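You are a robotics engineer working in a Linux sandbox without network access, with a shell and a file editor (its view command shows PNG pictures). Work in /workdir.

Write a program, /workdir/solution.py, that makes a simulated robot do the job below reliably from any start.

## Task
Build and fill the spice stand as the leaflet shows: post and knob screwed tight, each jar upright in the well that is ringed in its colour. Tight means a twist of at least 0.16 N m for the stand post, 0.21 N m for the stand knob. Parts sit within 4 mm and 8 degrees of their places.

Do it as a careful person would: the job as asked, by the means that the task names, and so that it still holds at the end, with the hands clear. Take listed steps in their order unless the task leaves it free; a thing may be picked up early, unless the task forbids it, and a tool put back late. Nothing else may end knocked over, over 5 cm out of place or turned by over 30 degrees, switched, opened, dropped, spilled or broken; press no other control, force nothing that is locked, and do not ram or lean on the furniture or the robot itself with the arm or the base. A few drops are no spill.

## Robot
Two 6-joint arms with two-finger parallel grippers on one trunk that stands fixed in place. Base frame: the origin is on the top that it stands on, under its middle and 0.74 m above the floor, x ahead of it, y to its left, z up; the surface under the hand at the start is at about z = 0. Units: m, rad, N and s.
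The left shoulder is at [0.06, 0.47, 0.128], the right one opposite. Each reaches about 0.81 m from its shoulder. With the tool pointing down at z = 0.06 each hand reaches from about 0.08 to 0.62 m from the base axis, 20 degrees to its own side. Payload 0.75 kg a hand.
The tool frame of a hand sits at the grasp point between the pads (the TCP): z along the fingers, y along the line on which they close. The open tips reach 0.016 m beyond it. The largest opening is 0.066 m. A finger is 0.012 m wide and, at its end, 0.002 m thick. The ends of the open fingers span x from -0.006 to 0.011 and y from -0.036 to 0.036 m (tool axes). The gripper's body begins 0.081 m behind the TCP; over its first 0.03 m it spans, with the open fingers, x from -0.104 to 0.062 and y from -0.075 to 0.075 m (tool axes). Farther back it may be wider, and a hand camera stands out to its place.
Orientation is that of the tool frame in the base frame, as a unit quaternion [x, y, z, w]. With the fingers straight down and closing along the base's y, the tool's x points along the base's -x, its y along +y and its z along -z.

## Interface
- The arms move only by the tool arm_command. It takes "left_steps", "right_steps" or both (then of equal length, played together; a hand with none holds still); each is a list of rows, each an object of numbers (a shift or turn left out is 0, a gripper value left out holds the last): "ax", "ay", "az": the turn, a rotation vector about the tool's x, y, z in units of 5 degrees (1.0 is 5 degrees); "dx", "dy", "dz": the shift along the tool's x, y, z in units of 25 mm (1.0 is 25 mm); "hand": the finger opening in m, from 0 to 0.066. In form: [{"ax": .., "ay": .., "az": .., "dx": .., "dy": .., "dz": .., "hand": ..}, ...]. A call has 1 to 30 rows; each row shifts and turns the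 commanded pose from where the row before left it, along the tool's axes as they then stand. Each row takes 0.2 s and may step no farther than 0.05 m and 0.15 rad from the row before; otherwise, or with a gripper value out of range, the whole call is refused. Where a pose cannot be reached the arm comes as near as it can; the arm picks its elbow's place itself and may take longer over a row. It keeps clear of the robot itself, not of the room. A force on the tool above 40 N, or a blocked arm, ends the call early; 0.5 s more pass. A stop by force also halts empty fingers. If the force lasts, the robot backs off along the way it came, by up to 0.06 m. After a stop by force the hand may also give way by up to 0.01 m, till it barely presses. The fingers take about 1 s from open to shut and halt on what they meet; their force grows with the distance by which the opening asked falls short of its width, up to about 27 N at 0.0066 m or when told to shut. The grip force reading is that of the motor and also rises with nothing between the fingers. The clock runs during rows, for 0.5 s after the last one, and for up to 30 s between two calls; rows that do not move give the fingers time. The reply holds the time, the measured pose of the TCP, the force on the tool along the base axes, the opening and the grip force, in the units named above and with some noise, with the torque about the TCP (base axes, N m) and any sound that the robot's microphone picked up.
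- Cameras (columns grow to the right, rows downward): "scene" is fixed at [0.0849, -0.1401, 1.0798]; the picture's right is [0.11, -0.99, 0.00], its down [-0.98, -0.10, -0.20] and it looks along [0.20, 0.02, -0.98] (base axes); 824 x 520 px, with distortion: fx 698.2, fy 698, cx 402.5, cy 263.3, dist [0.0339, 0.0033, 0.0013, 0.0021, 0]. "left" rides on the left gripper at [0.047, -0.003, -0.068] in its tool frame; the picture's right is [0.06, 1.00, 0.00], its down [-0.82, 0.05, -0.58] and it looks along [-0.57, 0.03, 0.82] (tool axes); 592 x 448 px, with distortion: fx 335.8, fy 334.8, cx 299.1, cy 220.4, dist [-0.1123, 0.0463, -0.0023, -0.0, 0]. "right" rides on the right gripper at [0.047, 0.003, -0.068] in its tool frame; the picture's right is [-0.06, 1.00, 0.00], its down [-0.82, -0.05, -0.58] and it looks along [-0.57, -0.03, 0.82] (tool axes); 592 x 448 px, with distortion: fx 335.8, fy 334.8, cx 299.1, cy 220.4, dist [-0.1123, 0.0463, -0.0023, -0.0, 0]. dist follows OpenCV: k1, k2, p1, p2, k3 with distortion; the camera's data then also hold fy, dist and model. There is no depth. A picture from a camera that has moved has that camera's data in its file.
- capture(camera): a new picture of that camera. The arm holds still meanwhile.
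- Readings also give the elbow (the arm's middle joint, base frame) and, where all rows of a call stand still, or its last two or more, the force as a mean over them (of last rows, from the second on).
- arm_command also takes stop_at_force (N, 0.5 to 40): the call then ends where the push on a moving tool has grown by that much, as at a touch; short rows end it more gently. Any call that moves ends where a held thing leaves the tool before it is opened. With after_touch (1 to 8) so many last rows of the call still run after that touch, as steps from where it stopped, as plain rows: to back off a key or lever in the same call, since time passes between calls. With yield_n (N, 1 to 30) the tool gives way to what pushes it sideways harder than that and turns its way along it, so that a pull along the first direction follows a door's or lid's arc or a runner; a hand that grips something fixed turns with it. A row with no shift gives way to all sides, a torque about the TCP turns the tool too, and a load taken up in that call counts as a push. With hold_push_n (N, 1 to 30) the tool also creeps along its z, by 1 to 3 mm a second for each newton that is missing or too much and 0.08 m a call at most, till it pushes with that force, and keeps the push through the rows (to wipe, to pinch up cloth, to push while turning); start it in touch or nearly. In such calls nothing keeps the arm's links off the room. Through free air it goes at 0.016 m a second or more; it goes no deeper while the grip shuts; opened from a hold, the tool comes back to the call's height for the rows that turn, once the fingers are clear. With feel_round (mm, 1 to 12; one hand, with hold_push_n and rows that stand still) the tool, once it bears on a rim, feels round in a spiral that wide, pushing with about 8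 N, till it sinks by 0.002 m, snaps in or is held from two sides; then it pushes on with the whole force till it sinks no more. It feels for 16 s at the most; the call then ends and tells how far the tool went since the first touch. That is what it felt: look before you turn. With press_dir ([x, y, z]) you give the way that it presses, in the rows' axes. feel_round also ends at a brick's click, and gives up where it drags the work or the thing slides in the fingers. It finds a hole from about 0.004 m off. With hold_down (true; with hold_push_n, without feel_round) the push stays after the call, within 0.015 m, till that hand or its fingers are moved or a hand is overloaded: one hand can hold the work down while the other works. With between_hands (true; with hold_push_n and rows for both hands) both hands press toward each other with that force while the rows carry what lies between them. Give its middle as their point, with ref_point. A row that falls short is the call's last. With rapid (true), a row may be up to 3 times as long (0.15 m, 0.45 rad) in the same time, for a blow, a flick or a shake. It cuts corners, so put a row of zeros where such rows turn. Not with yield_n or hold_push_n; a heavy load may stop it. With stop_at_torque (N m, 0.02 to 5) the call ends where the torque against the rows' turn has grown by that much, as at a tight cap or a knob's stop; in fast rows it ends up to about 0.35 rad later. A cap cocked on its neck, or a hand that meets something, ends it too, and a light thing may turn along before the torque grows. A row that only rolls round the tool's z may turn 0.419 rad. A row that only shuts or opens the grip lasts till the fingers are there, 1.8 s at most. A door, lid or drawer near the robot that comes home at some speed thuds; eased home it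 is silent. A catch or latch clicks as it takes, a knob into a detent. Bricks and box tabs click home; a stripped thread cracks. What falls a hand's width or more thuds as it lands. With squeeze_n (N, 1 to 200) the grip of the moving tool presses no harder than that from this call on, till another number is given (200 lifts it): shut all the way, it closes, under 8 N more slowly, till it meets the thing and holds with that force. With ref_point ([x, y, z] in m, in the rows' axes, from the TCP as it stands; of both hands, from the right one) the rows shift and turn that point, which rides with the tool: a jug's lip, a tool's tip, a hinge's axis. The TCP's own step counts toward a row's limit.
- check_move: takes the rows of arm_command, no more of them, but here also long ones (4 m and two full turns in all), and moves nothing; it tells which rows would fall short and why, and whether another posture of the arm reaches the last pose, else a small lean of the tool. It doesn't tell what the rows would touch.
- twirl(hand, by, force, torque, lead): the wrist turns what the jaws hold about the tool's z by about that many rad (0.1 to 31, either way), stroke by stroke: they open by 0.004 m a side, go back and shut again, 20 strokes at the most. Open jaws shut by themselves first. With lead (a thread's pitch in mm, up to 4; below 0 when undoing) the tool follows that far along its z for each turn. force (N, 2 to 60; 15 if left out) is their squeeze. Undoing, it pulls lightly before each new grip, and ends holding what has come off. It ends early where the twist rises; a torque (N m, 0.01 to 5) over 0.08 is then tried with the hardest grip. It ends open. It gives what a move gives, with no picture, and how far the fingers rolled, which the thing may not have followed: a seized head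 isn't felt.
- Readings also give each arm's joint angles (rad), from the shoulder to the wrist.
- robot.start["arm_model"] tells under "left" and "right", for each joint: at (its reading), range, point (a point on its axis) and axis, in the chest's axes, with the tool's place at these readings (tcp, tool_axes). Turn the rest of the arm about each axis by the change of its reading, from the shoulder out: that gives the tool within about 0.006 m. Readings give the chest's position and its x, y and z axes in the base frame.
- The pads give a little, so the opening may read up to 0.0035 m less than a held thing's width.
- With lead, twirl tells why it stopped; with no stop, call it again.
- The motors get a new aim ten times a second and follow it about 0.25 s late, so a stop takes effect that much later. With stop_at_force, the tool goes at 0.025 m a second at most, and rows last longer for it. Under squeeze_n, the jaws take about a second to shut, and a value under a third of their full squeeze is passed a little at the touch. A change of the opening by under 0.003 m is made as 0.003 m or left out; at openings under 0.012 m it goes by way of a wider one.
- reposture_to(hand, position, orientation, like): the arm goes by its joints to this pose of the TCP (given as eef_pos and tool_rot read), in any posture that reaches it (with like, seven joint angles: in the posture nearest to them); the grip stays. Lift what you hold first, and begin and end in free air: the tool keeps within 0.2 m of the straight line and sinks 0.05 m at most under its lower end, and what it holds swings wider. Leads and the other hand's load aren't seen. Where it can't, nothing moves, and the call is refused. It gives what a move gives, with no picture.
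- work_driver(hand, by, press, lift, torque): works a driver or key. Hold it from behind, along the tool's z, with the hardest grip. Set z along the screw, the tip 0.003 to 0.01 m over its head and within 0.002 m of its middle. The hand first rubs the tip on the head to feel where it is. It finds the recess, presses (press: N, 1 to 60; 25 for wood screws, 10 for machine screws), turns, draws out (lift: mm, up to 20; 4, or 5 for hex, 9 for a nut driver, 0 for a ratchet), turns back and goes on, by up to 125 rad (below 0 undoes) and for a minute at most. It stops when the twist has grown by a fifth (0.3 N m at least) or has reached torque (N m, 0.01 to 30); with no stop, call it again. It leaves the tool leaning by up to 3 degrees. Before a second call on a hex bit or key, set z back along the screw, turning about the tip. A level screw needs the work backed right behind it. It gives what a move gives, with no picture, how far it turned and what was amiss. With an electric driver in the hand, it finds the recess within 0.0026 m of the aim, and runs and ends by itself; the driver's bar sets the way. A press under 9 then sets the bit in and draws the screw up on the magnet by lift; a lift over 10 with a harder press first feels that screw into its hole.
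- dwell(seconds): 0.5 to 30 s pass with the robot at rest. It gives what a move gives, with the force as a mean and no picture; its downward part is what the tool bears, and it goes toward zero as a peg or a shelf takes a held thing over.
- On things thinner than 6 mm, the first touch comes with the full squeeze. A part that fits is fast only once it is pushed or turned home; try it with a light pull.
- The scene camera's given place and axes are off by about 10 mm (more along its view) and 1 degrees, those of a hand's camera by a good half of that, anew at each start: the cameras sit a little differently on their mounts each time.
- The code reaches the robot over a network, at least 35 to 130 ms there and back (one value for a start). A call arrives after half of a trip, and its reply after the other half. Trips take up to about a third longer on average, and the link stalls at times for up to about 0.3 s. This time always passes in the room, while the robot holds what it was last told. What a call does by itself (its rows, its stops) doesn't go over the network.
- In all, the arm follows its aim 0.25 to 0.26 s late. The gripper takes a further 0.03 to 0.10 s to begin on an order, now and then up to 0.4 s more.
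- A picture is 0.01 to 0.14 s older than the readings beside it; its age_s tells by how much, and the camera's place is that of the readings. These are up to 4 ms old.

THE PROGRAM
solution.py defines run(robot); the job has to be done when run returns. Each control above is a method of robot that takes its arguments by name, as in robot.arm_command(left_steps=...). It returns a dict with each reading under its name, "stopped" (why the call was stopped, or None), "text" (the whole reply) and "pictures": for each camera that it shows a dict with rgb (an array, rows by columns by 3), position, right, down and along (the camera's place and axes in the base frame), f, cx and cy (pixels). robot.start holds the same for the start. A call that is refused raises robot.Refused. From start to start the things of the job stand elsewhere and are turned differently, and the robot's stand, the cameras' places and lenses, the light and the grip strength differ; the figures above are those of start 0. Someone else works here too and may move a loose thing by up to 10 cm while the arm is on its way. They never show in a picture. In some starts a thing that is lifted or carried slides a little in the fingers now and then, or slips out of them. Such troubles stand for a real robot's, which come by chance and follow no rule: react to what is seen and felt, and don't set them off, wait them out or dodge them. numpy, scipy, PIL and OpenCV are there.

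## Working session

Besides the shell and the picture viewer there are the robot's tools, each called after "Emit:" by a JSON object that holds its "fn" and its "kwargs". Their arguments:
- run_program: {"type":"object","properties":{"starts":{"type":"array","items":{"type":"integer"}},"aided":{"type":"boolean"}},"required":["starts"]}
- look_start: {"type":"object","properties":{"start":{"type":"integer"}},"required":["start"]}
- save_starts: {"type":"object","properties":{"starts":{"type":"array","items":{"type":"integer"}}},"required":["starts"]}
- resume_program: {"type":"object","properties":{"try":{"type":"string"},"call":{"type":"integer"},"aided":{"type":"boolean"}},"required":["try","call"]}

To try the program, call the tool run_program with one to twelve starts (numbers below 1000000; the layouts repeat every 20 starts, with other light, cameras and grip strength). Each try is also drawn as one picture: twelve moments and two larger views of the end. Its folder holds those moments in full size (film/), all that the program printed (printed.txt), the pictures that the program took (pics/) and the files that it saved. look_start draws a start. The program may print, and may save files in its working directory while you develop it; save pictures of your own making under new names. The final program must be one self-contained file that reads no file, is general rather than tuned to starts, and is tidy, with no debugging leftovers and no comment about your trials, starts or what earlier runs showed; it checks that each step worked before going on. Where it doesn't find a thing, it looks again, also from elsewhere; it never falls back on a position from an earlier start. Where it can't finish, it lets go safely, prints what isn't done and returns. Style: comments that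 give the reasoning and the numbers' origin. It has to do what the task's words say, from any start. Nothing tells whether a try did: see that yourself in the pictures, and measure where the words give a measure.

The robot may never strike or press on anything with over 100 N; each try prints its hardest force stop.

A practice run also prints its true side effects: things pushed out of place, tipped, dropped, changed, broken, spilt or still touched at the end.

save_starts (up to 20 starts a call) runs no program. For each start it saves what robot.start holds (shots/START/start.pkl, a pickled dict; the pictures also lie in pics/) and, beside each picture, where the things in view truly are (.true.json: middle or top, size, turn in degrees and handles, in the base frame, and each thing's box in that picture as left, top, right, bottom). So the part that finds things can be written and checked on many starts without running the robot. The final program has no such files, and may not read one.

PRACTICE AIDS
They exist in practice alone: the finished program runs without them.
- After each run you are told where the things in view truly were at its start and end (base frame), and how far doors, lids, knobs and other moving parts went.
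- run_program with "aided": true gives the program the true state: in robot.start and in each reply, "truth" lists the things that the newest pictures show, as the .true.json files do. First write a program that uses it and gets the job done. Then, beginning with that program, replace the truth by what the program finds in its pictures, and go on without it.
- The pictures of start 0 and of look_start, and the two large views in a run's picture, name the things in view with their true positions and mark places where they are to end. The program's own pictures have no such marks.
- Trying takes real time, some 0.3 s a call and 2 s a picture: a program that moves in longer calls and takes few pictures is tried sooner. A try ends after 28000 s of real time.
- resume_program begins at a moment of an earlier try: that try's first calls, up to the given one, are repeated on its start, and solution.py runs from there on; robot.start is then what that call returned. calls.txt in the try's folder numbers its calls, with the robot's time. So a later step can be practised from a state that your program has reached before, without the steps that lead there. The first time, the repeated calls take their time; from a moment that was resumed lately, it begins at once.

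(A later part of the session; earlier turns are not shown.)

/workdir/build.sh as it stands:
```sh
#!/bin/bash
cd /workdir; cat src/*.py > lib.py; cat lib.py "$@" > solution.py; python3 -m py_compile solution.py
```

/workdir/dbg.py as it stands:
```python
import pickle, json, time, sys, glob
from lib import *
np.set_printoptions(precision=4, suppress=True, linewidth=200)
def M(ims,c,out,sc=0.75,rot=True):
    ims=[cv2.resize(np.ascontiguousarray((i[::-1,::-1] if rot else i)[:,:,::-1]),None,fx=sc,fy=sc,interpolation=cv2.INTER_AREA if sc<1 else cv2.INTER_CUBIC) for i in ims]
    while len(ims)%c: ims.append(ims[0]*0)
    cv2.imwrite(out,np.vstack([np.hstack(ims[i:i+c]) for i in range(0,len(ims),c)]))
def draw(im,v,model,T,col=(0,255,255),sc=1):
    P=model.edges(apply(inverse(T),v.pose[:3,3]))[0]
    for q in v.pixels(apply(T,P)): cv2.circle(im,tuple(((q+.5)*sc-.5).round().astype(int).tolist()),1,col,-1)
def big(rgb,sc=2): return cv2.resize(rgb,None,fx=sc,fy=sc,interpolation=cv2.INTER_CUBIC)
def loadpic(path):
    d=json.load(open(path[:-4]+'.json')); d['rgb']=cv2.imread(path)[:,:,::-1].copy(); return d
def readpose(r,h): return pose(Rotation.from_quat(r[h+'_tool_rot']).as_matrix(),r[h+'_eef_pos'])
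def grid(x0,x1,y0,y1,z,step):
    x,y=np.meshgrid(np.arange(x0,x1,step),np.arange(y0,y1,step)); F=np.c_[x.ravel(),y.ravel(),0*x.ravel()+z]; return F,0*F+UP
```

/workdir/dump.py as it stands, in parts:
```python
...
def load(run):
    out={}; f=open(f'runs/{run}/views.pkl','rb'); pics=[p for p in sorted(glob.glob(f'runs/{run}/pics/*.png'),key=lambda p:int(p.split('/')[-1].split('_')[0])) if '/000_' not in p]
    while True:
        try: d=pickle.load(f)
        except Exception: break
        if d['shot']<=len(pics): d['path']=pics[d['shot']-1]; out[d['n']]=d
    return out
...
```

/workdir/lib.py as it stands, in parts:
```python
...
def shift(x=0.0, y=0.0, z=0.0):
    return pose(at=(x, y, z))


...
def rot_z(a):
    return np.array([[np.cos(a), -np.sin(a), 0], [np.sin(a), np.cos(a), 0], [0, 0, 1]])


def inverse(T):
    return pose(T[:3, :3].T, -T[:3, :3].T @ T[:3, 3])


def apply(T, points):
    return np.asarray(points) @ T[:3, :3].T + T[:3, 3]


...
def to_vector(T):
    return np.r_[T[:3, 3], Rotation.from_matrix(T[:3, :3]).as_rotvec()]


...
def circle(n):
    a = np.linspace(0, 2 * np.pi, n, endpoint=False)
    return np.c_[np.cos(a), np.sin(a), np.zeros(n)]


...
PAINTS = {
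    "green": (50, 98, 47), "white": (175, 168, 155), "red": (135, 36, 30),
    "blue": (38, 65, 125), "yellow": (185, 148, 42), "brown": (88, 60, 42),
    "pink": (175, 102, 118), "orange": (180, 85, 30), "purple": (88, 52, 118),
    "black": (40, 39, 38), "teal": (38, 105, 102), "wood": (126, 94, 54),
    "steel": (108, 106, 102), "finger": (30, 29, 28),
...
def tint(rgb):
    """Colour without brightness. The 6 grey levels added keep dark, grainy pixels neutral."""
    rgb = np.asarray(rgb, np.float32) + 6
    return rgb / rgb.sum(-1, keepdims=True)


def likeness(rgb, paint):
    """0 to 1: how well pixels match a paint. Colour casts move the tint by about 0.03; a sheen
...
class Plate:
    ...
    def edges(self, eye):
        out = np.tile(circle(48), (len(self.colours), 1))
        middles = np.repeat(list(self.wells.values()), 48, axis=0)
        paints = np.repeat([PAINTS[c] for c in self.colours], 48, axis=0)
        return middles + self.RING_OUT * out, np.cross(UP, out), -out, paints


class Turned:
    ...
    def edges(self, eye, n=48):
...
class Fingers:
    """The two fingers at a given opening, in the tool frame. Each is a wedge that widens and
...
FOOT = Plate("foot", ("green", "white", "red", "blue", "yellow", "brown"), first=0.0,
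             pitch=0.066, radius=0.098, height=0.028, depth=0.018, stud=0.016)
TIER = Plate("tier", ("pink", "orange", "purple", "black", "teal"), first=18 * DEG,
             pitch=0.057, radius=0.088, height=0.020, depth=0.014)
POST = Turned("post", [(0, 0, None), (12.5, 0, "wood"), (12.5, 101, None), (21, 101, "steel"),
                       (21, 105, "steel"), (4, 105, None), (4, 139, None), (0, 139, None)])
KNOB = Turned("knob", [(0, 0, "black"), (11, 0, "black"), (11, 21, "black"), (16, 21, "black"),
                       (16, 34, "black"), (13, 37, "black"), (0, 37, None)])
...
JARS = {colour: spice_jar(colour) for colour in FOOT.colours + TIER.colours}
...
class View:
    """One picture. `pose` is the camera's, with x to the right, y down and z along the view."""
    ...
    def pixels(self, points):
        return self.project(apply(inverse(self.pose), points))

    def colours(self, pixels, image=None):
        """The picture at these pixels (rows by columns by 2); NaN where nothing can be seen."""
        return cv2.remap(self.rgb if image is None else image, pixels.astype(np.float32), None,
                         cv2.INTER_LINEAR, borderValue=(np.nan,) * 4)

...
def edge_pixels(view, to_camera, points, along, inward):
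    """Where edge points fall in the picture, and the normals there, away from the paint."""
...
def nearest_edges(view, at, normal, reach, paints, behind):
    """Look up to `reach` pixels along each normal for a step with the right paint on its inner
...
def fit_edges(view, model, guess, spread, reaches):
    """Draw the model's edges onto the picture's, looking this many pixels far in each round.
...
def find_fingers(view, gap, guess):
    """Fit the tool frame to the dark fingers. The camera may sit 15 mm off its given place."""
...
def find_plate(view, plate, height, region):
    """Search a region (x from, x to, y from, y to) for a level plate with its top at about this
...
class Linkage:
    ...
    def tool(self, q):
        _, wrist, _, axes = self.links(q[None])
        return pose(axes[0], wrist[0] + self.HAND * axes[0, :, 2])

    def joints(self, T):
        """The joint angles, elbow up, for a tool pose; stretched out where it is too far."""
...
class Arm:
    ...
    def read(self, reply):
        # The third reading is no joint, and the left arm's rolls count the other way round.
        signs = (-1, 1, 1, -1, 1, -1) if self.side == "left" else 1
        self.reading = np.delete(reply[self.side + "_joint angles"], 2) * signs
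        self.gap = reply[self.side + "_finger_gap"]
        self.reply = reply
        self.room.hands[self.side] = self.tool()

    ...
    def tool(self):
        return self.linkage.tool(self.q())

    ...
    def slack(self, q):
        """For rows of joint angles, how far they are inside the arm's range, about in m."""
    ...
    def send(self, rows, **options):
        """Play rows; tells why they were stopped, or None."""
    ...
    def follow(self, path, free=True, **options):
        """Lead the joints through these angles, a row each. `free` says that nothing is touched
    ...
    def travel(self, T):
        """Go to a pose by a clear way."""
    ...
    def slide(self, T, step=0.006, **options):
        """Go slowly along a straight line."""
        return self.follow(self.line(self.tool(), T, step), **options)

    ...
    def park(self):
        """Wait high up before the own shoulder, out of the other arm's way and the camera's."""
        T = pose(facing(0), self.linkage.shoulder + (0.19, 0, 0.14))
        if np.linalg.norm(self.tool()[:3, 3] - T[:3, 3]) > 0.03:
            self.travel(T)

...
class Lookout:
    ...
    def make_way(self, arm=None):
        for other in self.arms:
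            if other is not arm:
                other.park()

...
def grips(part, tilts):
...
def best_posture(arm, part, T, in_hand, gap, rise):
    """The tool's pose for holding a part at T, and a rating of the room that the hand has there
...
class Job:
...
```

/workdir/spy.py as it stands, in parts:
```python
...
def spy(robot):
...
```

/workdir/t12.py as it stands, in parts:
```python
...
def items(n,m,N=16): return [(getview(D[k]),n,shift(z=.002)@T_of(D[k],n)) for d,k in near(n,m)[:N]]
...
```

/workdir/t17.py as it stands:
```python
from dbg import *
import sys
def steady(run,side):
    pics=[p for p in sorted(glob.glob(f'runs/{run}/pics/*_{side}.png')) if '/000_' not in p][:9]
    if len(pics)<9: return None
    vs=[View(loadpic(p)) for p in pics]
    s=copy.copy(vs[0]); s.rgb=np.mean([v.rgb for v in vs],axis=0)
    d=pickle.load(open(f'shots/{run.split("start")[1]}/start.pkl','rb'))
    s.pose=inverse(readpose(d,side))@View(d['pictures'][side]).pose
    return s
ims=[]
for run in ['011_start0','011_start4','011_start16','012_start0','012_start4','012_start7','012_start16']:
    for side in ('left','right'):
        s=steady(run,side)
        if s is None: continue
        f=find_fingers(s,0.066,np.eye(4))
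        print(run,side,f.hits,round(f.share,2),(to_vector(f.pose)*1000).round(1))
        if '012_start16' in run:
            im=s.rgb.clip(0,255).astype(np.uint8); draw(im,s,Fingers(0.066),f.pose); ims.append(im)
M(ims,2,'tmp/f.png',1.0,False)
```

View /workdir/tmp/f.png

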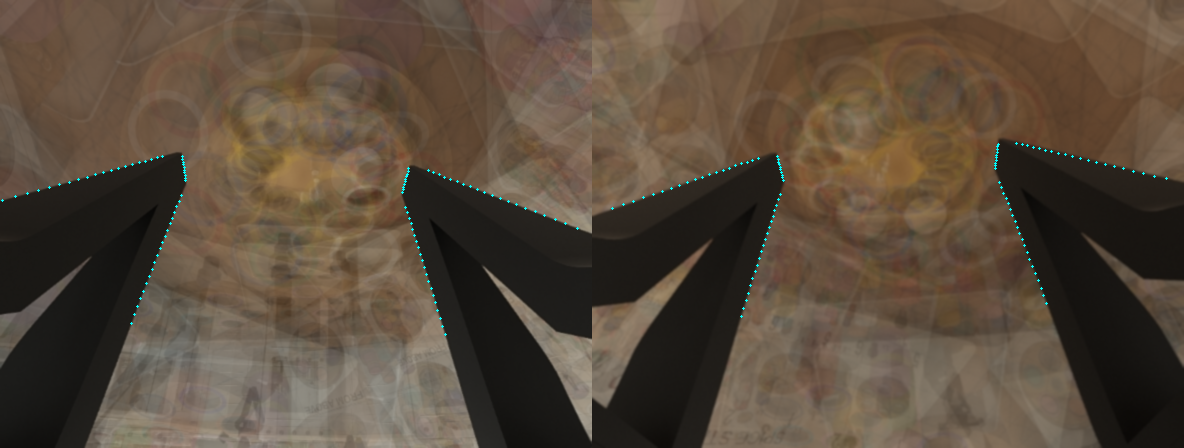

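```bash
cd /workdir && cat > t17b.py <<'E'
exec(open('t17.py').read().split('ims=[]')[0])
s=steady('012_start16','right')
f=find_fingers(s,0.066,np.eye(4)); F=Fingers(0.066)
print(s.lens)
def res(T,F):
    points,along,inward,paints=F.edges(None); C=inverse(s.pose)@T
    at,n=edge_pixels(s,lambda p:apply(C,p),points,along,inward); off,mer,ins=nearest_edges(s,at,n,6,paints,None)
    print(off.round(1)); print(mer.round(1))
res(f.pose,F)
for g in (0.064,0.065,0.066,0.067,0.068):
    f=find_fingers(s,g,np.eye(4)); print(g,f.hits,(to_vector(f.pose)*1000).round(1))
for sp in (0.008,0.02,0.05):
    g=fit_edges(s,F,f.pose,[0.01]*3+[sp]*3,(9,6,3,1.5)); print(sp,g.hits,(to_vector(g.pose)*1000).round(1))
E
python3 t17b.py
```

```text
{'f': 335.8, 'fy': 334.8, 'cx': 299.1, 'cy': 220.4, 'dist': [-0.1123, 0.0463, -0.0023, -0.0, 0]}
[-0.3 -0.4 -0.3 -0.3 -0.4 -0.3 -0.2 -0.2 -0.1 -0.3 -0.1 -0.1  0.3  0.   0.   0.  -0.   0.   0.1  0.   0.5  0.4  0.5  0.5  0.4  0.5  0.6  0.2  0.4  0.3 -4.4 -5.5  1.5  1.5  1.5  1.5  1.4  1.5  1.4
  1.2  1.2  1.2  1.2  1.1  1.   1.   1.   0.9  0.7  0.7 -0.3 -0.2 -0.2 -0.3 -0.2 -0.2 -0.2 -0.1 -0.1 -0.1  0.  -0.1  0.1 -0.   0.   0.1  0.2  0.2  0.1  0.2  0.2  0.3  0.2  0.1  0.2  0.3  0.2  0.1
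  0.1  0.1 -4.4 -5.5  0.6  0.6  0.3  0.4  0.6  0.3  0.2  0.1  0.2  0.1  0.2 -0.2 -0.1 -0.2 -0.1 -0.4 -0.5 -0.4]
[0.1 0.1 0.1 0.2 0.1 0.2 0.1 0.1 0.1 0.1 0.1 0.1 0.1 0.2 0.2 0.2 0.2 0.2 0.3 0.2 0.1 0.1 0.1 0.1 0.  0.  0.  0.1 0.  0.  0.2 0.2 0.1 0.1 0.1 0.1 0.1 0.1 0.1 0.1 0.1 0.1 0.1 0.1 0.1 0.1 0.1 0.1 0.2
 0.1 0.2 0.1 0.1 0.2 0.2 0.2 0.2 0.2 0.2 0.3 0.3 0.3 0.3 0.3 0.3 0.3 0.3 0.3 0.3 0.4 0.1 0.1 0.1 0.1 0.1 0.1 0.2 0.2 0.1 0.1 0.4 0.4 0.1 0.1 0.1 0.2 0.2 0.1 0.2 0.2 0.2 0.2 0.2 0.2 0.1 0.2 0.2 0.2
 0.2 0.2]
0.064 44 [ 0.7 -1.2  6.7  3.9  4.6 -3.7]
0.065 44 [ 0.1 -1.2  8.2  3.2  4.8 -2. ]
0.066 45 [-0.6 -1.3 10.   3.1  5.1 -2. ]
0.067 44 [-1.3 -1.4 11.7  3.6  4.7 -2.2]
0.068 42 [-2.  -1.4 13.4  3.3  4.2 -1.9]
0.008 42 [-0.6 -1.3 10.1  4.3  7.1 -2.9]
0.02 41 [-0.7 -1.   9.2  6.7 10.6 10.3]
0.05 34 [ -1.2  -1.2   9.6  24.1 -16.1  10.6]
```

```bash
cd /workdir && ls shots | wc -l && cat > t18.py <<'E'
from dbg import *
import os
for n in sorted(os.listdir('shots'),key=int):
    d=pickle.load(open(f'shots/{n}/start.pkl','rb')); o=[]
    for side in ('left','right'):
        im=d['pictures'][side]['rgb'].astype(float)
        c=np.vstack([im[330:400,60:100].reshape(-1,3),im[330:400,500:540].reshape(-1,3)]); c=np.median(c,0); 
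        o+=[c,(tint(c)-1/3).round(3)]
    print(n,*o)
E
python3 t18.py; python3 - <<'E'
exec(open('/workdir/t17.py').read().split('ims=[]')[0])
s=steady('012_start16','right'); print(s.rgb[160:200:4,160:182:4].round())
E
```

```text
20
0 [35. 34. 33.] [ 0.008  0.    -0.008] [36. 37. 37.] [-0.005  0.003  0.003]
1 [34. 32. 28.] [ 0.024  0.006 -0.03 ] [30. 28. 26.] [ 0.02  0.   -0.02]
2 [23. 22. 21.] [ 0.012  0.    -0.012] [27. 24. 21.] [ 0.033  0.    -0.033]
3 [27. 29. 28.] [-0.01  0.01  0.  ] [33. 34. 34.] [-0.006  0.003  0.003]
4 [23. 23. 21.] [ 0.008  0.008 -0.016] [21. 21. 21.] [0. 0. 0.]
5 [40. 35. 32.] [ 0.035 -0.005 -0.029] [27. 24. 21.] [ 0.033  0.    -0.033]
6 [32. 29. 26.] [ 0.029  0.    -0.029] [23. 21. 18.] [ 0.029  0.004 -0.033]
7 [34. 33. 32.] [ 0.009  0.    -0.009] [28. 27. 25.] [ 0.014  0.003 -0.017]
8 [24. 24. 25.] [-0.004 -0.004  0.007] [28. 28. 28.] [0. 0. 0.]
9 [31. 30. 29.] [ 0.009  0.    -0.009] [26. 26. 26.] [0. 0. 0.]
10 [26. 24. 21.] [ 0.026  0.004 -0.03 ] [23. 21. 18.] [ 0.029  0.004 -0.033]
11 [34. 31. 28.] [ 0.027  0.    -0.027] [22. 20. 18.] [ 0.026  0.    -0.026]
12 [30. 28. 26.] [ 0.02  0.   -0.02] [24. 22. 19.] [ 0.028  0.004 -0.032]
13 [38. 38. 38.] [0. 0. 0.] [70. 66. 63.] [ 0.017 -0.002 -0.015]
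14 [32. 32. 28.] [ 0.012  0.012 -0.024] [23. 21. 18.] [ 0.029  0.004 -0.033]
15 [26. 25. 24.] [ 0.011  0.    -0.011] [21. 22. 21.] [-0.004  0.008 -0.004]
16 [31. 31. 28.] [ 0.009  0.009 -0.019] [26. 24. 22.] [ 0.022  0.    -0.022]
17 [27. 25. 21.] [ 0.029  0.007 -0.037] [21. 21. 18.] [ 0.013  0.013 -0.026]
18 [32. 29. 27.] [ 0.025 -0.003 -0.022] [24. 23. 22.] [ 0.011  0.    -0.011]
19 [33. 31. 28.] [ 0.021  0.003 -0.024] [38. 35. 32.] [ 0.024  0.    -0.024]
[[[64. 50. 38.]
  [53. 43. 34.]
  [49. 42. 35.]
  [38. 33. 27.]
  [35. 30. 25.]
  [35. 30. 25.]]

 [[49. 41. 35.]
  [42. 36. 30.]
  [35. 30. 25.]
  [35. 30. 26.]
  [34. 29. 25.]
  [35. 30. 25.]]

 [[35. 30. 25.]
  [34. 30. 25.]
  [34. 30. 25.]
  [34. 29. 25.]
  [34. 30. 25.]
  [35. 30. 25.]]

 [[34. 29. 25.]
  [34. 30. 25.]
  [34. 30. 25.]
  [34. 30. 25.]
  [34. 30. 25.]
  [34. 29. 25.]]

 [[33. 29. 24.]
  [34. 30. 25.]
  [34. 29. 25.]
  [34. 30. 25.]
  [34. 30. 25.]
  [35. 30. 25.]]

 [[33. 29. 25.]
  [33. 29. 25.]
  [34. 30. 25.]
  [34. 29. 24.]
  [34. 30. 24.]
  [34. 30. 25.]]

 [[34. 30. 25.]
  [33. 29. 24.]
  [34. 29. 25.]
  [33. 29. 24.]
  [34. 29. 24.]
  [34. 29. 24.]]

 [[34. 29. 25.]
  [33. 29. 24.]
  [33. 29. 24.]
  [33. 29. 24.]
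  [34. 29. 25.]
  [34. 30. 25.]]

 [[33. 29. 24.]
  [33. 29. 25.]
  [33. 29. 24.]
  [33. 29. 24.]
  [34. 29. 25.]
  [34. 30. 25.]]

 [[33. 29. 24.]
  [33. 29. 25.]
  [33. 29. 24.]
  [33. 29. 24.]
  [34. 30. 25.]
  [34. 30. 26.]]]
```

```bash
cd /workdir && cat t13.py; ls shots/3 shots/3/pics; cat > t19.py <<'E'
from dbg import *
import os
P={p.name:p for p in [FOOT,TIER,POST,KNOB,*JARS.values()]}
rows={c:[] for c in JARS}; W=[]
for n in sorted(os.listdir('shots'),key=int):
    d=pickle.load(open(f'shots/{n}/start.pkl','rb'))
    v=View(d['pictures']['scene'])
    f=find_plate(v,TIER,0.024,(0.08,.58,-.68,.58)); g=find_plate(v,FOOT,0.028,(0.08,.58,-.68,.58))
    o=[]
    for fit,pl in ((g,FOOT),(f,TIER)):
        if fit.hits<60: o.append(None); continue
        pts=np.vstack([r*circle(24) for r in (0.012,0.018,0.024)])
        c=v.colours(v.pixels(apply(fit.pose,pts))[None])[0]
        c=c[likeness(c,PAINTS['wood'])>0.02]
        o.append(np.median(c,0) if len(c)>8 else None)
    print(n,*[None if c is None else (c.round(),(c/PAINTS['wood']).round(2)) for c in o])
E
python3 t19.py
```

```text
from dbg import *
def truth(path):
    d=json.load(open(path)); return {(t['name'].split()[0] if t['name'].endswith('jar') else t['name'].split()[-1]):t for t in d['things']}
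if __name__=='__main__':
  ims=[]
  for s in range(20):
    d=pickle.load(open(f'shots/{s}/start.pkl','rb')); tr=truth(f'shots/{s}/pics/000_scene.true.json')
    v=View(d['pictures']['scene']); t=time.time()
    f=find_plate(v,FOOT,0.028,(0.1,0.6,-0.4,0.3))
    T=pose(rot_z(tr['foot']['yaw']*DEG),tr['foot']['centre'][:2]+[0.028])
    # turn the camera so that the foot lands right
    e=T[:3,3]-f.pose[:3,3]; v.pose=shift(*e)@v.pose
    F,A=grid(0.1,0.55,-0.65,0.55,0.004,0.004); out=[]
    im=big(d['pictures']['scene']['rgb'],1)
    for n,m in list(JARS.items())+[('post',POST),('knob',KNOB)]:
        g=find_turned(v,m,F,A,0.004,[.01,.01,.001,.01,.01,1e-6])
        if g is None: out.append(f'{n}:-'+('' if 'box' in tr.get(n,{}) else '(hid)')); continue
        draw(im,v,m,g.pose)
        err=np.linalg.norm(g.pose[:2,3]-tr[n]['centre'][:2])*1000 if n in tr else -1
        out.append(f'{n}:{err:.0f}/{g.share:.2f}/{g.paint:.2f}')
    ims.append(im)
    print(s,f.hits,(e*1000).round(0),round(time.time()-t,1),*out,flush=True)
  M(ims[:6],2,'tmp/a.png',1,False)
shots/3:
pics
start.pkl

shots/3/pics:
000_left.json
000_left.png
000_left.true.json
000_right.json
000_right.png
000_right.true.json
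000_scene.json
000_scene.png
000_scene.true.json
0 (array([168., 133.,  85.], dtype=float32), array([1.33, 1.41, 1.58])) (array([207., 171., 115.], dtype=float32), array([1.64, 1.82, 2.13]))
1 (array([149., 105.,  59.], dtype=float32), array([1.18, 1.12, 1.1 ])) (array([154., 108.,  61.], dtype=float32), array([1.22, 1.15, 1.13]))
2 (array([117.,  87.,  54.], dtype=float32), array([0.93, 0.93, 1.01])) (array([48., 47., 43.], dtype=float32), array([0.38, 0.5 , 0.8 ]))
3 (array([65., 63., 52.], dtype=float32), array([0.51, 0.67, 0.97])) (array([156., 124.,  77.], dtype=float32), array([1.24, 1.32, 1.43]))
4 (array([146., 116.,  75.], dtype=float32), array([1.16, 1.24, 1.38])) (array([168., 137.,  88.], dtype=float32), array([1.33, 1.46, 1.63]))
5 (array([146., 108.,  64.], dtype=float32), array([1.16, 1.15, 1.18])) (array([190., 145.,  89.], dtype=float32), array([1.51, 1.54, 1.65]))
6 (array([120.,  83.,  49.], dtype=float32), array([0.96, 0.88, 0.9 ])) (array([175., 128.,  73.], dtype=float32), array([1.38, 1.36, 1.36]))
7 (array([171., 127.,  75.], dtype=float32), array([1.35, 1.35, 1.39])) (array([210., 164., 101.], dtype=float32), array([1.67, 1.75, 1.87]))
8 (array([58., 58., 59.], dtype=float32), array([0.46, 0.62, 1.08])) (array([147., 116.,  74.], dtype=float32), array([1.17, 1.23, 1.37]))
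9 (array([65., 67., 67.], dtype=float32), array([0.52, 0.71, 1.25])) (array([167., 139.,  91.], dtype=float32), array([1.33, 1.48, 1.69]))
10 (array([119.,  85.,  49.], dtype=float32), array([0.94, 0.91, 0.91])) (array([159., 121.,  71.], dtype=float32), array([1.26, 1.29, 1.31]))
11 (array([129.,  92.,  54.], dtype=float32), array([1.02, 0.98, 1.  ])) (array([161., 120.,  73.], dtype=float32), array([1.28, 1.28, 1.35]))
12 (array([109.,  78.,  43.], dtype=float32), array([0.87, 0.83, 0.79])) (array([141., 104.,  60.], dtype=float32), array([1.12, 1.1 , 1.11]))
13 (array([154., 118.,  73.], dtype=float32), array([1.22, 1.25, 1.36])) (array([177., 138.,  87.], dtype=float32), array([1.4 , 1.47, 1.62]))
14 (array([134.,  98.,  57.], dtype=float32), array([1.06, 1.04, 1.06])) (array([70., 66., 60.], dtype=float32), array([0.55, 0.7 , 1.11]))
15 (array([122.,  94.,  58.], dtype=float32), array([0.97, 1.  , 1.07])) (array([35., 35., 33.], dtype=float32), array([0.28, 0.37, 0.62]))
16 (array([110.,  83.,  51.], dtype=float32), array([0.87, 0.89, 0.94])) (array([144., 110.,  70.], dtype=float32), array([1.14, 1.17, 1.29]))
17 (array([118.,  87.,  50.], dtype=float32), array([0.93, 0.93, 0.92])) (array([133., 108.,  63.], dtype=float32), array([1.05, 1.15, 1.16]))
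18 (array([142., 100.,  58.], dtype=float32), array([1.13, 1.06, 1.08])) (array([177., 131.,  80.], dtype=float32), array([1.4 , 1.4 , 1.49]))
19 (array([163., 123.,  73.], dtype=float32), array([1.3 , 1.31, 1.36])) (array([190., 149.,  89.], dtype=float32), array([1.51, 1.59, 1.66]))
```

```bash
cd /workdir && cat > t19.py <<'E'
from dbg import *
import os
def truth(path):
    d=json.load(open(path)); return {(t['name'].split()[0] if t['name'].endswith('jar') else t['name'].split()[-1]):t for t in d['things']}
def dark(rgb,lo,hi):
    l=rgb.sum(2); a,b=np.percentile(l,(lo,hi)); return rgb[(l>=a)&(l<=b)].mean(0)
R={}
for n in sorted(os.listdir('shots'),key=int):
    d=pickle.load(open(f'shots/{n}/start.pkl','rb'))
    o=[]
    for cam in ('scene','left','right'):
        v=View(d['pictures'][cam]); k=dark(v.rgb,*((2,8) if cam=='scene' else (3,15))); gain=k.mean()/k
        o.append(gain.round(2))
        for pl,h in ((FOOT,.028),(TIER,.024)):
            fit=find_plate(v,pl,h,(0.08,.58,-.68,.58))
            if fit.hits<100: continue
            pts=np.vstack([r*circle(24) for r in (0.012,0.018,0.024)])
            c=v.colours(v.pixels(apply(fit.pose,pts))[None])[0]
            c=c[likeness(c,PAINTS['wood'])>0.1]
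            if len(c)>30:
                c=np.median(c,0); R.setdefault((cam=='scene',pl.name),[]).append(np.r_[c/c[0],c*gain/(c*gain)[0]])
    print(n,*o)
for k,r in R.items(): print(k,len(r),np.mean(r,0).round(3),np.std(r,0).round(3))
E
python3 t19.py
```

```text
0 [1.01 1.   1.  ] [0.96 0.99 1.06] [1.01 0.98 1.02]
1 [0.87 1.   1.18] [0.89 0.98 1.16] [0.92 1.   1.1 ]
2 [0.94 1.01 1.06] [0.92 1.   1.1 ] [0.89 1.01 1.13]
3 [0.95 1.   1.05] [1.01 0.98 1.01] [0.98 0.99 1.04]
4 [0.99 0.99 1.03] [0.95 0.99 1.07] [0.95 1.   1.05]
5 [0.91 1.   1.12] [0.89 1.01 1.13] [0.87 1.   1.19]
6 [0.87 1.01 1.17] [0.89 1.01 1.13] [0.87 1.   1.17]
7 [0.94 1.   1.07] [0.95 0.99 1.07] [0.93 0.98 1.1 ]
8 [0.89 1.01 1.12] [0.98 0.99 1.02] [0.97 1.   1.03]
9 [1.01 0.99 1.  ] [0.94 1.01 1.06] [0.97 1.01 1.02]
10 [0.9  0.99 1.13] [0.88 1.   1.16] [0.87 0.99 1.19]
11 [0.92 1.01 1.08] [0.87 1.01 1.16] [0.89 1.   1.14]
12 [0.91 1.   1.11] [0.9  1.   1.13] [0.87 0.99 1.19]
13 [0.94 1.01 1.06] [0.97 0.99 1.04] [0.93 1.   1.08]
14 [0.9  0.99 1.14] [0.95 0.97 1.09] [0.89 0.98 1.17]
15 [0.97 0.99 1.05] [0.96 0.99 1.06] [0.99 0.97 1.04]
16 [0.96 0.99 1.06] [0.94 0.98 1.09] [0.88 0.99 1.17]
17 [0.88 0.97 1.2 ] [0.9  0.97 1.17] [0.92 0.96 1.14]
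18 [0.89 1.02 1.12] [0.9  1.02 1.1 ] [0.93 0.99 1.09]
19 [0.93 0.99 1.09] [0.92 0.98 1.12] [0.88 1.   1.14]
(True, 'foot') 19 [1.    0.754 0.464 1.    0.814 0.547] [0.    0.061 0.092 0.    0.053 0.091]
(True, 'tier') 13 [1.    0.78  0.484 1.    0.831 0.553] [0.    0.031 0.04  0.    0.023 0.026]
(False, 'foot') 19 [1.    0.753 0.467 1.    0.808 0.561] [0.    0.031 0.037 0.    0.013 0.024]
```

```bash
cd /workdir && cat > x5.py <<'E'
def run(robot):
    robot=spy(robot); job=Job(robot); L,R=job.arms
    for a in job.arms: a.park()
    rng=np.random.default_rng(int(robot.start['left_eef_pos'][0]*1e4))
    def show(tag,arm,T,pt):
        q=arm.linkage.joints(T); d=apply(arm.tool(),pt)-apply(T,pt); d=rot_z(-q[0])@d
        print(tag,'dq',((arm.q()-q)*1000).round(1),'lead',((arm.command-arm.reading)*1000).round(1),'rtz',(d*1000).round(1),'F',arm.reply[arm.side+'_contact_force'])
    for arm,xy,tilt in ((L,(0.336,-0.128),30),(L,(0.29,-0.09),20),(L,(0.33,-0.06),10),(R,(0.33,-0.06),10),(R,(0.3,-0.17),0)):
        job.lookout.make_way(arm)
        g=grips(JARS['red'],[tilt])[0]; pt=g.in_hand[:3,3]
        for rep in range(2):
            seat=shift(xy[0]+rng.normal()*.005,xy[1]+rng.normal()*.005,0.04)
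            T,_=best_posture(arm,JARS['red'],seat,g.in_hand,0.04,0.025)
            if T is None: print('none'); continue
            print(arm.side,xy,tilt,arm.linkage.joints(T).round(2),arm.slack(arm.linkage.joints(T)))
            arm.travel(shift(0,0.1*np.sign(arm.linkage.shoulder[1]),0.12)@T)
            arm.travel(shift(z=0.05)@T); show(' 50',arm,shift(z=0.05)@T,pt)
            for z in (0.038,0.028,0.02,0.012,0.0):
                arm.slide(shift(z=z)@T); show(f'{z*1000:3.0f}',arm,shift(z=z)@T,pt)
            for k in range(6):
                dq=np.zeros(6); dq[[0,3,4]]=rng.choice([-.008,-.004,-.002,0,.002,.004,.008],3); dq[0]/=2
                before=arm.reading; arm.follow([arm.q()+dq]); print('    want',dq*1000,'got',((arm.reading-before)*1000).round(1),'lead',((arm.command-arm.reading)*1000).round(1))
E
./build.sh spy.py x5.py
```

```text
(no output)
```

Emit:
{"fn": "run_program", "kwargs": {"starts": [4], "aided": true}}

```text
start 4: the program ran to its end; ended at 132 s after 109 calls; force stops 0; side effects: none; picture: runs/013_start4/film.png
truly, at the start (base frame, m): spice stand foot middle [0.332, -0.062, 0.022], turned -86.0 degrees; spice tier middle [0.33, -0.396, 0.014], turned -63.0 degrees; green oregano jar middle [0.34, 0.226, 0.042], turned -4.0 degrees; white sea salt jar middle [0.262, 0.295, 0.042], turned 3.0 degrees; red paprika jar middle [0.418, 0.158, 0.042], turned 10.0 degrees; blue thyme jar middle [0.334, 0.37, 0.042], turned 17.0 degrees; yellow mustard jar middle [0.412, 0.302, 0.042], turned -4.0 degrees; brown cumin jar middle [0.268, 0.151, 0.042], turned 3.0 degrees; orange cayenne jar middle [0.259, 0.367, 0.042], turned 10.0 degrees; purple sage jar middle [0.343, 0.155, 0.042], turned 17.0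 degrees; black allspice jar middle [0.265, 0.223, 0.042], turned -4.0 degrees; teal parsley jar middle [0.408, 0.374, 0.042], turned 3.0 degrees; pink ginger jar middle [0.337, 0.298, 0.042], turned 10.0 degrees; stand post middle [0.38, -0.254, 0.074], turned -88.0 degrees; stand knob middle [0.27, -0.258, 0.023], turned -88.0 degrees; cream parts tray middle [0.329, -0.356, 0.01], turned -88.0 degrees
truly, at the end (base frame, m): spice stand foot middle [0.332, -0.062, 0.022], turned -86.0 degrees; spice tier middle [0.33, -0.396, 0.014], turned -63.0 degrees; green oregano jar middle [0.34, 0.226, 0.042], turned -4.0 degrees; white sea salt jar middle [0.262, 0.295, 0.042], turned 3.0 degrees; red paprika jar middle [0.418, 0.158, 0.042], turned 10.0 degrees; blue thyme jar middle [0.334, 0.37, 0.042], turned 17.0 degrees; yellow mustard jar middle [0.412, 0.302, 0.042], turned -4.0 degrees; brown cumin jar middle [0.268, 0.151, 0.042], turned 3.0 degrees; orange cayenne jar middle [0.259, 0.367, 0.042], turned 10.0 degrees; purple sage jar middle [0.343, 0.155, 0.042], turned 17.0 degrees; black allspice jar middle [0.265, 0.223, 0.042], turned -4.0 degrees; teal parsley jar middle [0.408, 0.374, 0.042], turned 3.0 degrees; pink ginger jar middle [0.337, 0.298, 0.042], turned 10.0 degrees; stand post middle [0.38, -0.254, 0.074], turned -88.0 degrees; stand knob middle [0.27, -0.258, 0.023], turned -88.0 degrees; cream parts tray middle [0.329, -0.356, 0.01], turned -88.0 degrees
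```

```bash
cd /workdir && sed -e 's/  */ /g' runs/013_start4/log.txt | cut -c1-150 | head -80
```

```text
left (0.336, -0.128) 30 [-1.16 0.83 0.76 0.07 1.02 -0.14] [0.0104]
 50 dq [ 1.4 10.2 -20.8 1. 19. 0.5] lead [ -3.7 -17.1 5.2 0.2 -14. -2.3] rtz [-1. 1.3 -0.4] F [-5.0, 12.4, -3.8]
 38 dq [-0.6 -3.7 1.3 2.7 5.8 -0.9] lead [ -1.7 -50. 2.6 -2.8 -11.3 -1.4] rtz [-1.5 0.3 1.4] F [6.3, -13.9, 3.2]
 28 dq [-0.6 -1.9 4. 3.6 0.2 -2.2] lead [ -1.7 -47. -1.3 -5.7 -11.6 0.8] rtz [-0.8 0.4 -0.3] F [6.3, -13.7, 2.6]
 20 dq [-0.6 -0.8 -6.5 -0.4 4.6 4. ] lead [ -1.7 -45. 5.2 -5.2 -16.1 -3.2] rtz [ 0.4 -0.3 2.7] F [5.8, -11.7, 2.3]
 12 dq [-2.6 -2.4 10.1 -5.4 -7.6 2.1] lead [ 0.3 -42. -4.9 -1.2 -8.6 -1.3] rtz [-0.4 -3. -1.8] F [6.0, -11.6, 2.0]
 0 dq [-0.6 -3. -6.8 2.1 1.9 0.1] lead [ 2.7 -13.9 2. -1.9 -10.4 -1.4] rtz [1.5 0.1 4.6] F [-2.5, 5.1, 0.2]
 want [ 2. 0. 0. -8. 8. 0.] got [ 3. 0. 4. -12. 4. 3.] lead [ 1.7 -13.9 -2. -1.2 -1. -4.4]
 want [0. 0. 0. 4. 4. 0.] got [ 0. 0. 2. 0. 3. -3.] lead [ 1.7 -13.9 -4. 2.1 0. -1.4]
 want [-4. 0. 0. -4. 8. 0.] got [-3. 0. -2. -6. 14. 3.] lead [ -4.7 -13.9 -2. 0.8 -6. -4.4]
 want [ 2. 0. 0. 8. -4. 0.] got [ 0. 0. 2. 11. -9. -5.] lead [ 3.7 -13.9 -4. -0.9 -5.4 0.6]
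 want [ 0. 0. 0. 4. -2. 0.] got [ 0. 0. 3. 0. -5. 0.] lead [ 3.7 -13.9 -7. 3.1 -2.4 0.6]
 want [ 0. 0. 0. 0. -2. 0.] got [0. 0. 0. 0. 0. 0.] lead [ 3.7 -13.9 -7. 3.1 -4.4 0.6]
left (0.336, -0.128) 30 [-1.17 0.82 0.8 0.07 1.01 -0.15] [0.0132]
 50 dq [ 1.5 -6.7 8.8 -1.3 2.7 6.6] lead [ -4.6 -0.7 -23. 4.3 0.1 -9.5] rtz [-2.2 0.9 0.6] F [-5.5, 11.9, -3.4]
 38 dq [ 1.5 -1. -1.7 3.2 8.3 -3.7] lead [ -4.6 -51. 3.1 0.1 -13.3 -5.8] rtz [-1.6 1.7 0.5] F [5.8, -14.0, 1.7]
 28 dq [ 1.5 1.1 -5.5 -0. 4. -6.8] lead [ -4.6 -52. 8.6 -3.9 -17.3 0.2] rtz [0.2 0.8 1.1] F [6.1, -12.9, 2.4]
 20 dq [-0.5 -2.9 13.1 -5.1 -9.6 -0.5] lead [ -2.6 -47.8 -4.5 0.1 -7.7 4.8] rtz [-0.5 -1.6 -2.4] F [6.1, -13.5, 1.2]
 12 dq [-2.5 -3.4 21.5 -4.2 -8.6 -2.3] lead [ -0.6 2.7 -22.9 4.3 0.9 -3.5] rtz [-2.8 -2.8 -5.5] F [1.4, -2.9, 2.2]
 0 dq [-0.5 7. -3.6 5.2 8.9 -4. ] lead [ 4.9 -4.3 -7.9 -0.8 -8. 1.5] rtz [-1.8 0.8 -4. ] F [-0.6, 1.9, 2.0]
 want [0. 0. 0. 0. 2. 0.] got [2. 0. 0. 0. 0. 2.] lead [ 2.9 -4.3 -7.9 -0.8 2.1 -0.5]
 want [-2. 0. 0. 4. 0. 0.] got [-2. 2. 2. 0. 2. 2.] lead [-4.6 -6.3 -9.9 3.2 0.1 -2.5]
 want [4. 0. 0. 8. 4. 0.] got [ 5. 0. 0. 10. 4. 0.] lead [ 3.9 -6.3 -9.9 1.2 2.1 -2.5]
 want [4. 0. 0. 0. 4. 0.] got [6. 0. 4. 0. 0. 0.] lead [ 1.9 -6.3 -13.9 1.2 6.1 -2.5]
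 want [-4. 0. 0. 4. -2. 0.] got [-4. 3. -7. 2. 1. 0.] lead [ -4.6 -9.3 -6.9 3.2 -11. -2.5]
 want [ 0. 0. 0. -4. -8. 0.] got [ -3. 0. 7. -4. -21. -4.] lead [ -1.6 -9.3 -13.9 -3.9 2. 1.5]
left (0.29, -0.09) 20 [-1.19 0.72 0.92 0.05 1.16 -0.16] [0.0251]
 50 dq [ -2.8 -18.4 34.7 7.4 -13.5 -6.2] lead [ -0.4 12.4 -50.5 -4.4 20.3 3.2] rtz [-3.7 0. -0.5] F [-3.7, 11.6, -3.0]
 38 dq [-0.8 1.2 15.4 -0.3 -4.8 -3.9] lead [ 3.6 2.8 -15.6 -3.1 0.2 7.4] rtz [-2.5 -0.6 -6. ] F [1.1, -1.2, 2.8]
 28 dq [-0.8 -3.7 -0.8 -2.8 4.2 7. ] lead [ 3.6 -46.1 -9.3 -1.1 -4.1 0.4] rtz [-0.7 -1. 2.2] F [3.4, -12.8, 0.8]
 20 dq [ 1.2 -3.4 12. -5.3 -5.9 5.5] lead [ 1.6 6.1 -21.3 1. 1.8 -2.3] rtz [-1.4 -0.5 -2. ] F [0.7, -1.4, 2.3]
 12 dq [ 4.2 8.8 -11.2 -5.8 8.1 7. ] lead [-1.4 -2.7 -8.1 6.8 -6.3 -9.3] rtz [ 0.2 1.3 -1.9] F [-1.2, -0.4, 2.0]
 0 dq [ 2.2 3.7 -7.6 7.3 1.6 -6.9] lead [ -2.6 -49.8 -1.7 -0.5 -7.8 -2.4] rtz [1.4 3. 0.5] F [6.1, -11.9, 1.2]
 want [ 2. 0. 0. 0. -8. 0.] got [ 4. -4. 6. -2. -10. 2.] lead [ 1.6 -45.8 -7.7 1.5 -5.8 -4.4]
 want [-4. 0. 0. 2. -4. 0.] got [-5. 0. -7. 0. 3. -6.] lead [ -1.6 -45.8 -0.7 1.5 -12.8 1.6]
 want [ 4. 0. 0. 4. -8. 0.] got [ 0. -1. 0. 6. -7. 2.] lead [ 5.6 -44.8 -0.7 -0.5 -13.8 -0.4]
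 want [ 0. 0. 0. -2. 2. 0.] got [ 1. 0. 1. 0. 11. -2.] lead [ 4.6 -44.8 -1.7 -5.1 7.8 1.6]
 want [-2. 0. 0. 4. -2. 0.] got [-3. 0. 4. 3. -7. 0.] lead [ -0.6 -44.8 -5.7 0.5 -8.8 1.6]
 want [-1. 0. 0. 4. 2. 0.] got [-2. 0. -2. 5. 15. 0.] lead [ 1.4 -44.8 -3.7 -0.5 -5.2 1.6]
left (0.29, -0.09) 20 [-1.2 0.73 0.9 0.06 1.16 -0.17] [0.0231]
 50 dq [ 1.2 -17.4 28.4 0.4 -13.6 4.4] lead [ -4. 11.4 -44.4 2.3 16.9 -7.3] rtz [-2.2 0.9 1.2] F [-4.7, 10.9, -4.4]
 38 dq [ -0.8 3.2 20.2 3.7 -12.1 -7.1] lead [ -2. 0.8 -16.4 -1.7 6.7 -0.2] rtz [-1.9 0.3 -8.5] F [1.4, -2.1, 2.5]
 28 dq [-0.8 -4.1 -3.2 -2.9 11.5 -1. ] lead [ -2. -47.6 -3. -1.5 -6.9 5.7] rtz [-1.9 -1.2 2.9] F [4.4, -11.8, 1.8]
 20 dq [ -3.8 12.7 -11.2 2.6 5.7 3.5] lead [ 1. -11.9 8.1 -0.3 -11.1 2.7] rtz [ 0.5 -1.6 -4. ] F [0.6, 0.6, 2.3]
 12 dq [-3.8 6.2 8. 3.1 -6. -3.9] lead [ 7.6 -53.8 -1. -4.6 -5. 3.7] rtz [-1. -1.7 -6.3] F [3.9, -11.9, 0.6]
 0 dq [-0.8 -1.5 -6.2 -0.8 6.8 0.4] lead [ 8.3 -52.3 5.1 -3.8 -11.8 5.3] rtz [ 0.1 -0.6 2.7] F [5.3, -13.4, 1.4]
 want [-4. 0. 0. 0. 4. 0.] got [-7. 0. 3. 0. 14. 0.] lead [ -1. -52.3 2.1 -3.8 3.3 5.3]
 want [ 1. 0. 0. -2. 4. 0.] got [-2. -2. 0. 0. 4. 0.] lead [ 1. -50.3 2.1 -5.8 3.3 5.3]
 want [0. 0. 0. 2. 8. 0.] got [ 0. -3. 7. 3. 10. 0.] lead [ 1. -47.3 -4.9 -1.3 1.3 5.3]
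 want [ 4. 0. 0. -8. 0. 0.] got [ 7. 0. 6. -8. -2. 0.] lead [ 5.3 -47.3 -10.9 -5.8 3.3 5.3]
 want [ 4. 0. 0. -8. 0. 0.] got [ 4. 0. -2. -7. 6. 5.] lead [ 5.3 -47.3 -8.9 -6.8 -2.7 0.3]
 want [ 1. 0. 0. -8. 4. 0.] got [ 0. -2. 0. -6. 1. -3.] lead [ 5.3 -45.3 -8.9 -8.8 4.3 3.3]
none
none
right (0.33, -0.06) 10 [ 1.01 0.38 1.47 0.01 1.12 -0.04] [0.1044]
 50 dq [ 1.6 2.7 -5.5 -2.2 4.6 -2.6] lead [ 2.8 -6. -11.3 -0.8 -8.5 5.7] rtz [0.3 0.2 0.3] F [-2.9, -5.9, -1.9]
 38 dq [ 3.6 -0.6 10.7 -2.3 -8.3 4.6] lead [-6.3 -6.8 -6.8 4.1 -0.2 0.3] rtz [-1.1 1.2 -3. ] F [0.8, 1.8, 2.4]
 28 dq [-2.4 -2.9 -5.5 -2.4 3.1 3.9] lead [-3.9 -3.9 -0.6 6.5 -3.3 -5.6] rtz [ 1.1 -1.7 3.1] F [0.8, -0.3, 3.1]
 20 dq [ 1.6 -1.7 -0.8 -0.5 -2.8 0.1] lead [ 1.2 -2.3 0.1 7. -0.5 -5.7] rtz [1.1 0.7 1.1] F [0.4, 1.0, 2.5]
 12 dq [-2.4 2. -4.2 6.4 9. -6.7] lead [-1.5 -4.2 4.3 -0. -9.5 1.3] rtz [-1.1 0.3 0.1] F [0.6, 1.6, 3.0]
 0 dq [-2.4 2.3 -2.8 1.3 2.3 -4.4] lead [ 2.8 -6.5 7.1 -2.1 -11.8 4.8] rtz [ 0.2 -0.9 -0.3] F [0.3, 1.1, 2.8]
 want [-4. 0. 0. -4. 8. 0.] got [-5. 0. 7. -2. 8. 0.] lead [-0.5 -6.5 0.1 -4.1 5. 4.8]
 want [-1. 0. 0. -4. 2. 0.] got [ 0. 0. 0. -7. 7. 0.] lead [-0.5 -6.5 0.1 -1.1 -0. 4.8]
 want [4. 0. 0. 0. 2. 0.] got [4. 1. 2. 0. 0. 5.] lead [ 2.8 -7.5 -1.9 -1.1 2. -0.2]
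 want [ 4. 0. 0. -2. 8. 0.] got [ 3. 0. 0. -2. 7. 0.] lead [ 3.8 -7.5 -1.9 -1.1 3. -0.2]
 want [ 0. 0. 0. -2. -8. 0.] got [ 2. 0. 0. 0. -14. 0.] lead [ 1.8 -7.5 -1.9 -3.1 -5.8 -0.2]
 want [4. 0. 0. 2. 0. 0.] got [ 7. 0. 0. 4. -3. -2.] lead [ 0.8 -7.5 -1.9 5. -2.8 1.8]
right (0.33, -0.06) 10 [ 0.99 0.41 1.42 0.01 1.13 -0.07] [0.0966]
 50 dq [-0.2 -1.1 -1.6 -2. 2.2 0.2] lead [ 3. -3.1 -13.1 -1. -7.3 3. ] rtz [-0.1 -0.6 1. ] F [-1.9, -4.9, -0.9]
 38 dq [ 3.8 7.3 -5. -2.2 -0.6 0.6] lead [ -1. -10.4 8.3 5.6 -6.6 3. ] rtz [ 1.3 1.4 -1.9] F [0.7, 0.7, 3.0]
 28 dq [-2.2 3.4 -5.6 4.7 5.8 5. ] lead [ -1.4 -12.4 13.9 0.9 -12.4 -1. ] rtz [ 0. 0.2 -0. ] F [0.7, 0.9, 2.3]
 20 dq [ 1.8 -2. 7.8 0.6 -2.1 3.3] lead [ 1.2 -8.3 6.1 -1.6 -10.3 -7.2] rtz [-1.8 1.1 -1.5] F [0.9, 1.4, 2.3]
 12 dq [ 1.8 -1.1 -1.9 -2.5 2.6 -1.4] lead [ -3.2 -7.2 8. 1.4 -12.9 -5.7] rtz [0. 0.3 1.1] F [0.4, 1.4, 2.1]
 0 dq [-2.2 0.7 1.1 -2.7 -2.2 -5. ] lead [ -1. -8. 6.9 2.7 -10.7 -1.7] rtz [ 0.2 -1.8 -0.6] F [-0.5, 1.3, 2.3]
 want [ 2. 0. 0. -4. -8. 0.] got [ 0. 0. 2. 0. -10. -3.] lead [ 3.2 -8. 4.9 -5.6 -8.7 1.3]
 want [-4. 0. 0. 4. 4. 0.] got [-5. 2. 2. 5. 6. 0.] lead [ -0. -10. 2.9 1.7 0.5 1.3]
 want [1. 0. 0. 4. 0. 0.] got [0. 0. 0. 2. 0. 0.] lead [ -0. -10. 2.9 3.7 0.5 1.3]
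 want [ 4. 0. 0. -4. -2. 0.] got [ 2. 0. 0. -4. 0. -2.] lead [ 5.2 -10. 2.9 -5.6 -10.7 3.3]
 want [-2. 0. 0. 8. -2. 0.] got [ 0. 1. 0. 11. -5. 0.] lead [ -2. -11. 2.9 0.7 -7.7 3.3]
 want [-1. 0. 0. -2. 4. 0.] got [-2. 0. 1. -7. 2. 0.] lead [ -0. -11. 1.9 -0.6 2.5 3.3]
```

```bash
cd /workdir && cat > x6.py <<'E'
def run(robot):
    robot=spy(robot); job=Job(robot); L,R=job.arms
    for a in job.arms: a.park()
    for arm,xy,tilt in ((L,(0.336,-0.128),30),(R,(0.33,-0.06),10)):
        job.lookout.make_way(arm)
        g=grips(JARS['red'],[tilt])[0]
        T,_=best_posture(arm,JARS['red'],shift(*xy,0.06),g.in_hand,0.04,0.025)
        arm.travel(shift(z=0.03)@T); arm.slide(T); r0=arm.reading; p0=np.array(arm.reply[arm.side+'_eef_pos'])
        def go(tag,rows,**k):
            arm.send(rows,**k); print(tag,((arm.reading-r0)*1000).round(1),((np.array(arm.reply[arm.side+'_eef_pos'])-p0)*1000).round(1),arm.reply[arm.side+'_contact_force'])
        for i in range(5): go('zero',[{}])
        for i in range(6): go('tiny',[{'dx':0.001*(-1)**i}])
        for i in range(6): go('roll',[{'az':0.5*(-1)**i}])
        for i in range(4): go('zero',[{}]*5)
        for i in range(12): go('dx.5',[{'dx':0.02}])
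        for i in range(12): go('dy.5',[{'dy':0.02}])
        for i in range(4): go('zero',[{}]*5)
E
./build.sh spy.py x6.py
```

```text
(no output)
```

Emit:
{"fn": "run_program", "kwargs": {"starts": [4], "aided": true}}

```text
start 4: the program ran to its end; ended at 121 s after 108 calls; force stops 0; side effects: none; picture: runs/014_start4/film.png
truly, at the start (base frame, m): spice stand foot middle [0.332, -0.062, 0.022], turned -86.0 degrees; spice tier middle [0.33, -0.396, 0.014], turned -63.0 degrees; green oregano jar middle [0.34, 0.226, 0.042], turned -4.0 degrees; white sea salt jar middle [0.262, 0.295, 0.042], turned 3.0 degrees; red paprika jar middle [0.418, 0.158, 0.042], turned 10.0 degrees; blue thyme jar middle [0.334, 0.37, 0.042], turned 17.0 degrees; yellow mustard jar middle [0.412, 0.302, 0.042], turned -4.0 degrees; brown cumin jar middle [0.268, 0.151, 0.042], turned 3.0 degrees; orange cayenne jar middle [0.259, 0.367, 0.042], turned 10.0 degrees; purple sage jar middle [0.343, 0.155, 0.042], turned 17.0 degrees; black allspice jar middle [0.265, 0.223, 0.042], turned -4.0 degrees; teal parsley jar middle [0.408, 0.374, 0.042], turned 3.0 degrees; pink ginger jar middle [0.337, 0.298, 0.042], turned 10.0 degrees; stand post middle [0.38, -0.254, 0.074], turned -88.0 degrees; stand knob middle [0.27, -0.258, 0.023], turned -88.0 degrees; cream parts tray middle [0.329, -0.356, 0.01], turned -88.0 degrees
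truly, at the end (base frame, m): spice stand foot middle [0.332, -0.062, 0.022], turned -86.0 degrees; spice tier middle [0.33, -0.396, 0.014], turned -63.0 degrees; green oregano jar middle [0.34, 0.226, 0.042], turned -4.0 degrees; white sea salt jar middle [0.262, 0.295, 0.042], turned 3.0 degrees; red paprika jar middle [0.418, 0.158, 0.042], turned 10.0 degrees; blue thyme jar middle [0.334, 0.37, 0.042], turned 17.0 degrees; yellow mustard jar middle [0.412, 0.302, 0.042], turned -4.0 degrees; brown cumin jar middle [0.268, 0.151, 0.042], turned 3.0 degrees; orange cayenne jar middle [0.259, 0.367, 0.042], turned 10.0 degrees; purple sage jar middle [0.343, 0.155, 0.042], turned 17.0 degrees; black allspice jar middle [0.265, 0.223, 0.042], turned -4.0 degrees; teal parsley jar middle [0.408, 0.374, 0.042], turned 3.0 degrees; pink ginger jar middle [0.337, 0.298, 0.042], turned 10.0 degrees; stand post middle [0.38, -0.254, 0.074], turned -88.0 degrees; stand knob middle [0.27, -0.258, 0.023], turned -88.0 degrees; spice leaflet middle [0.598, -0.022, 0.133], turned -90.0 degrees
```

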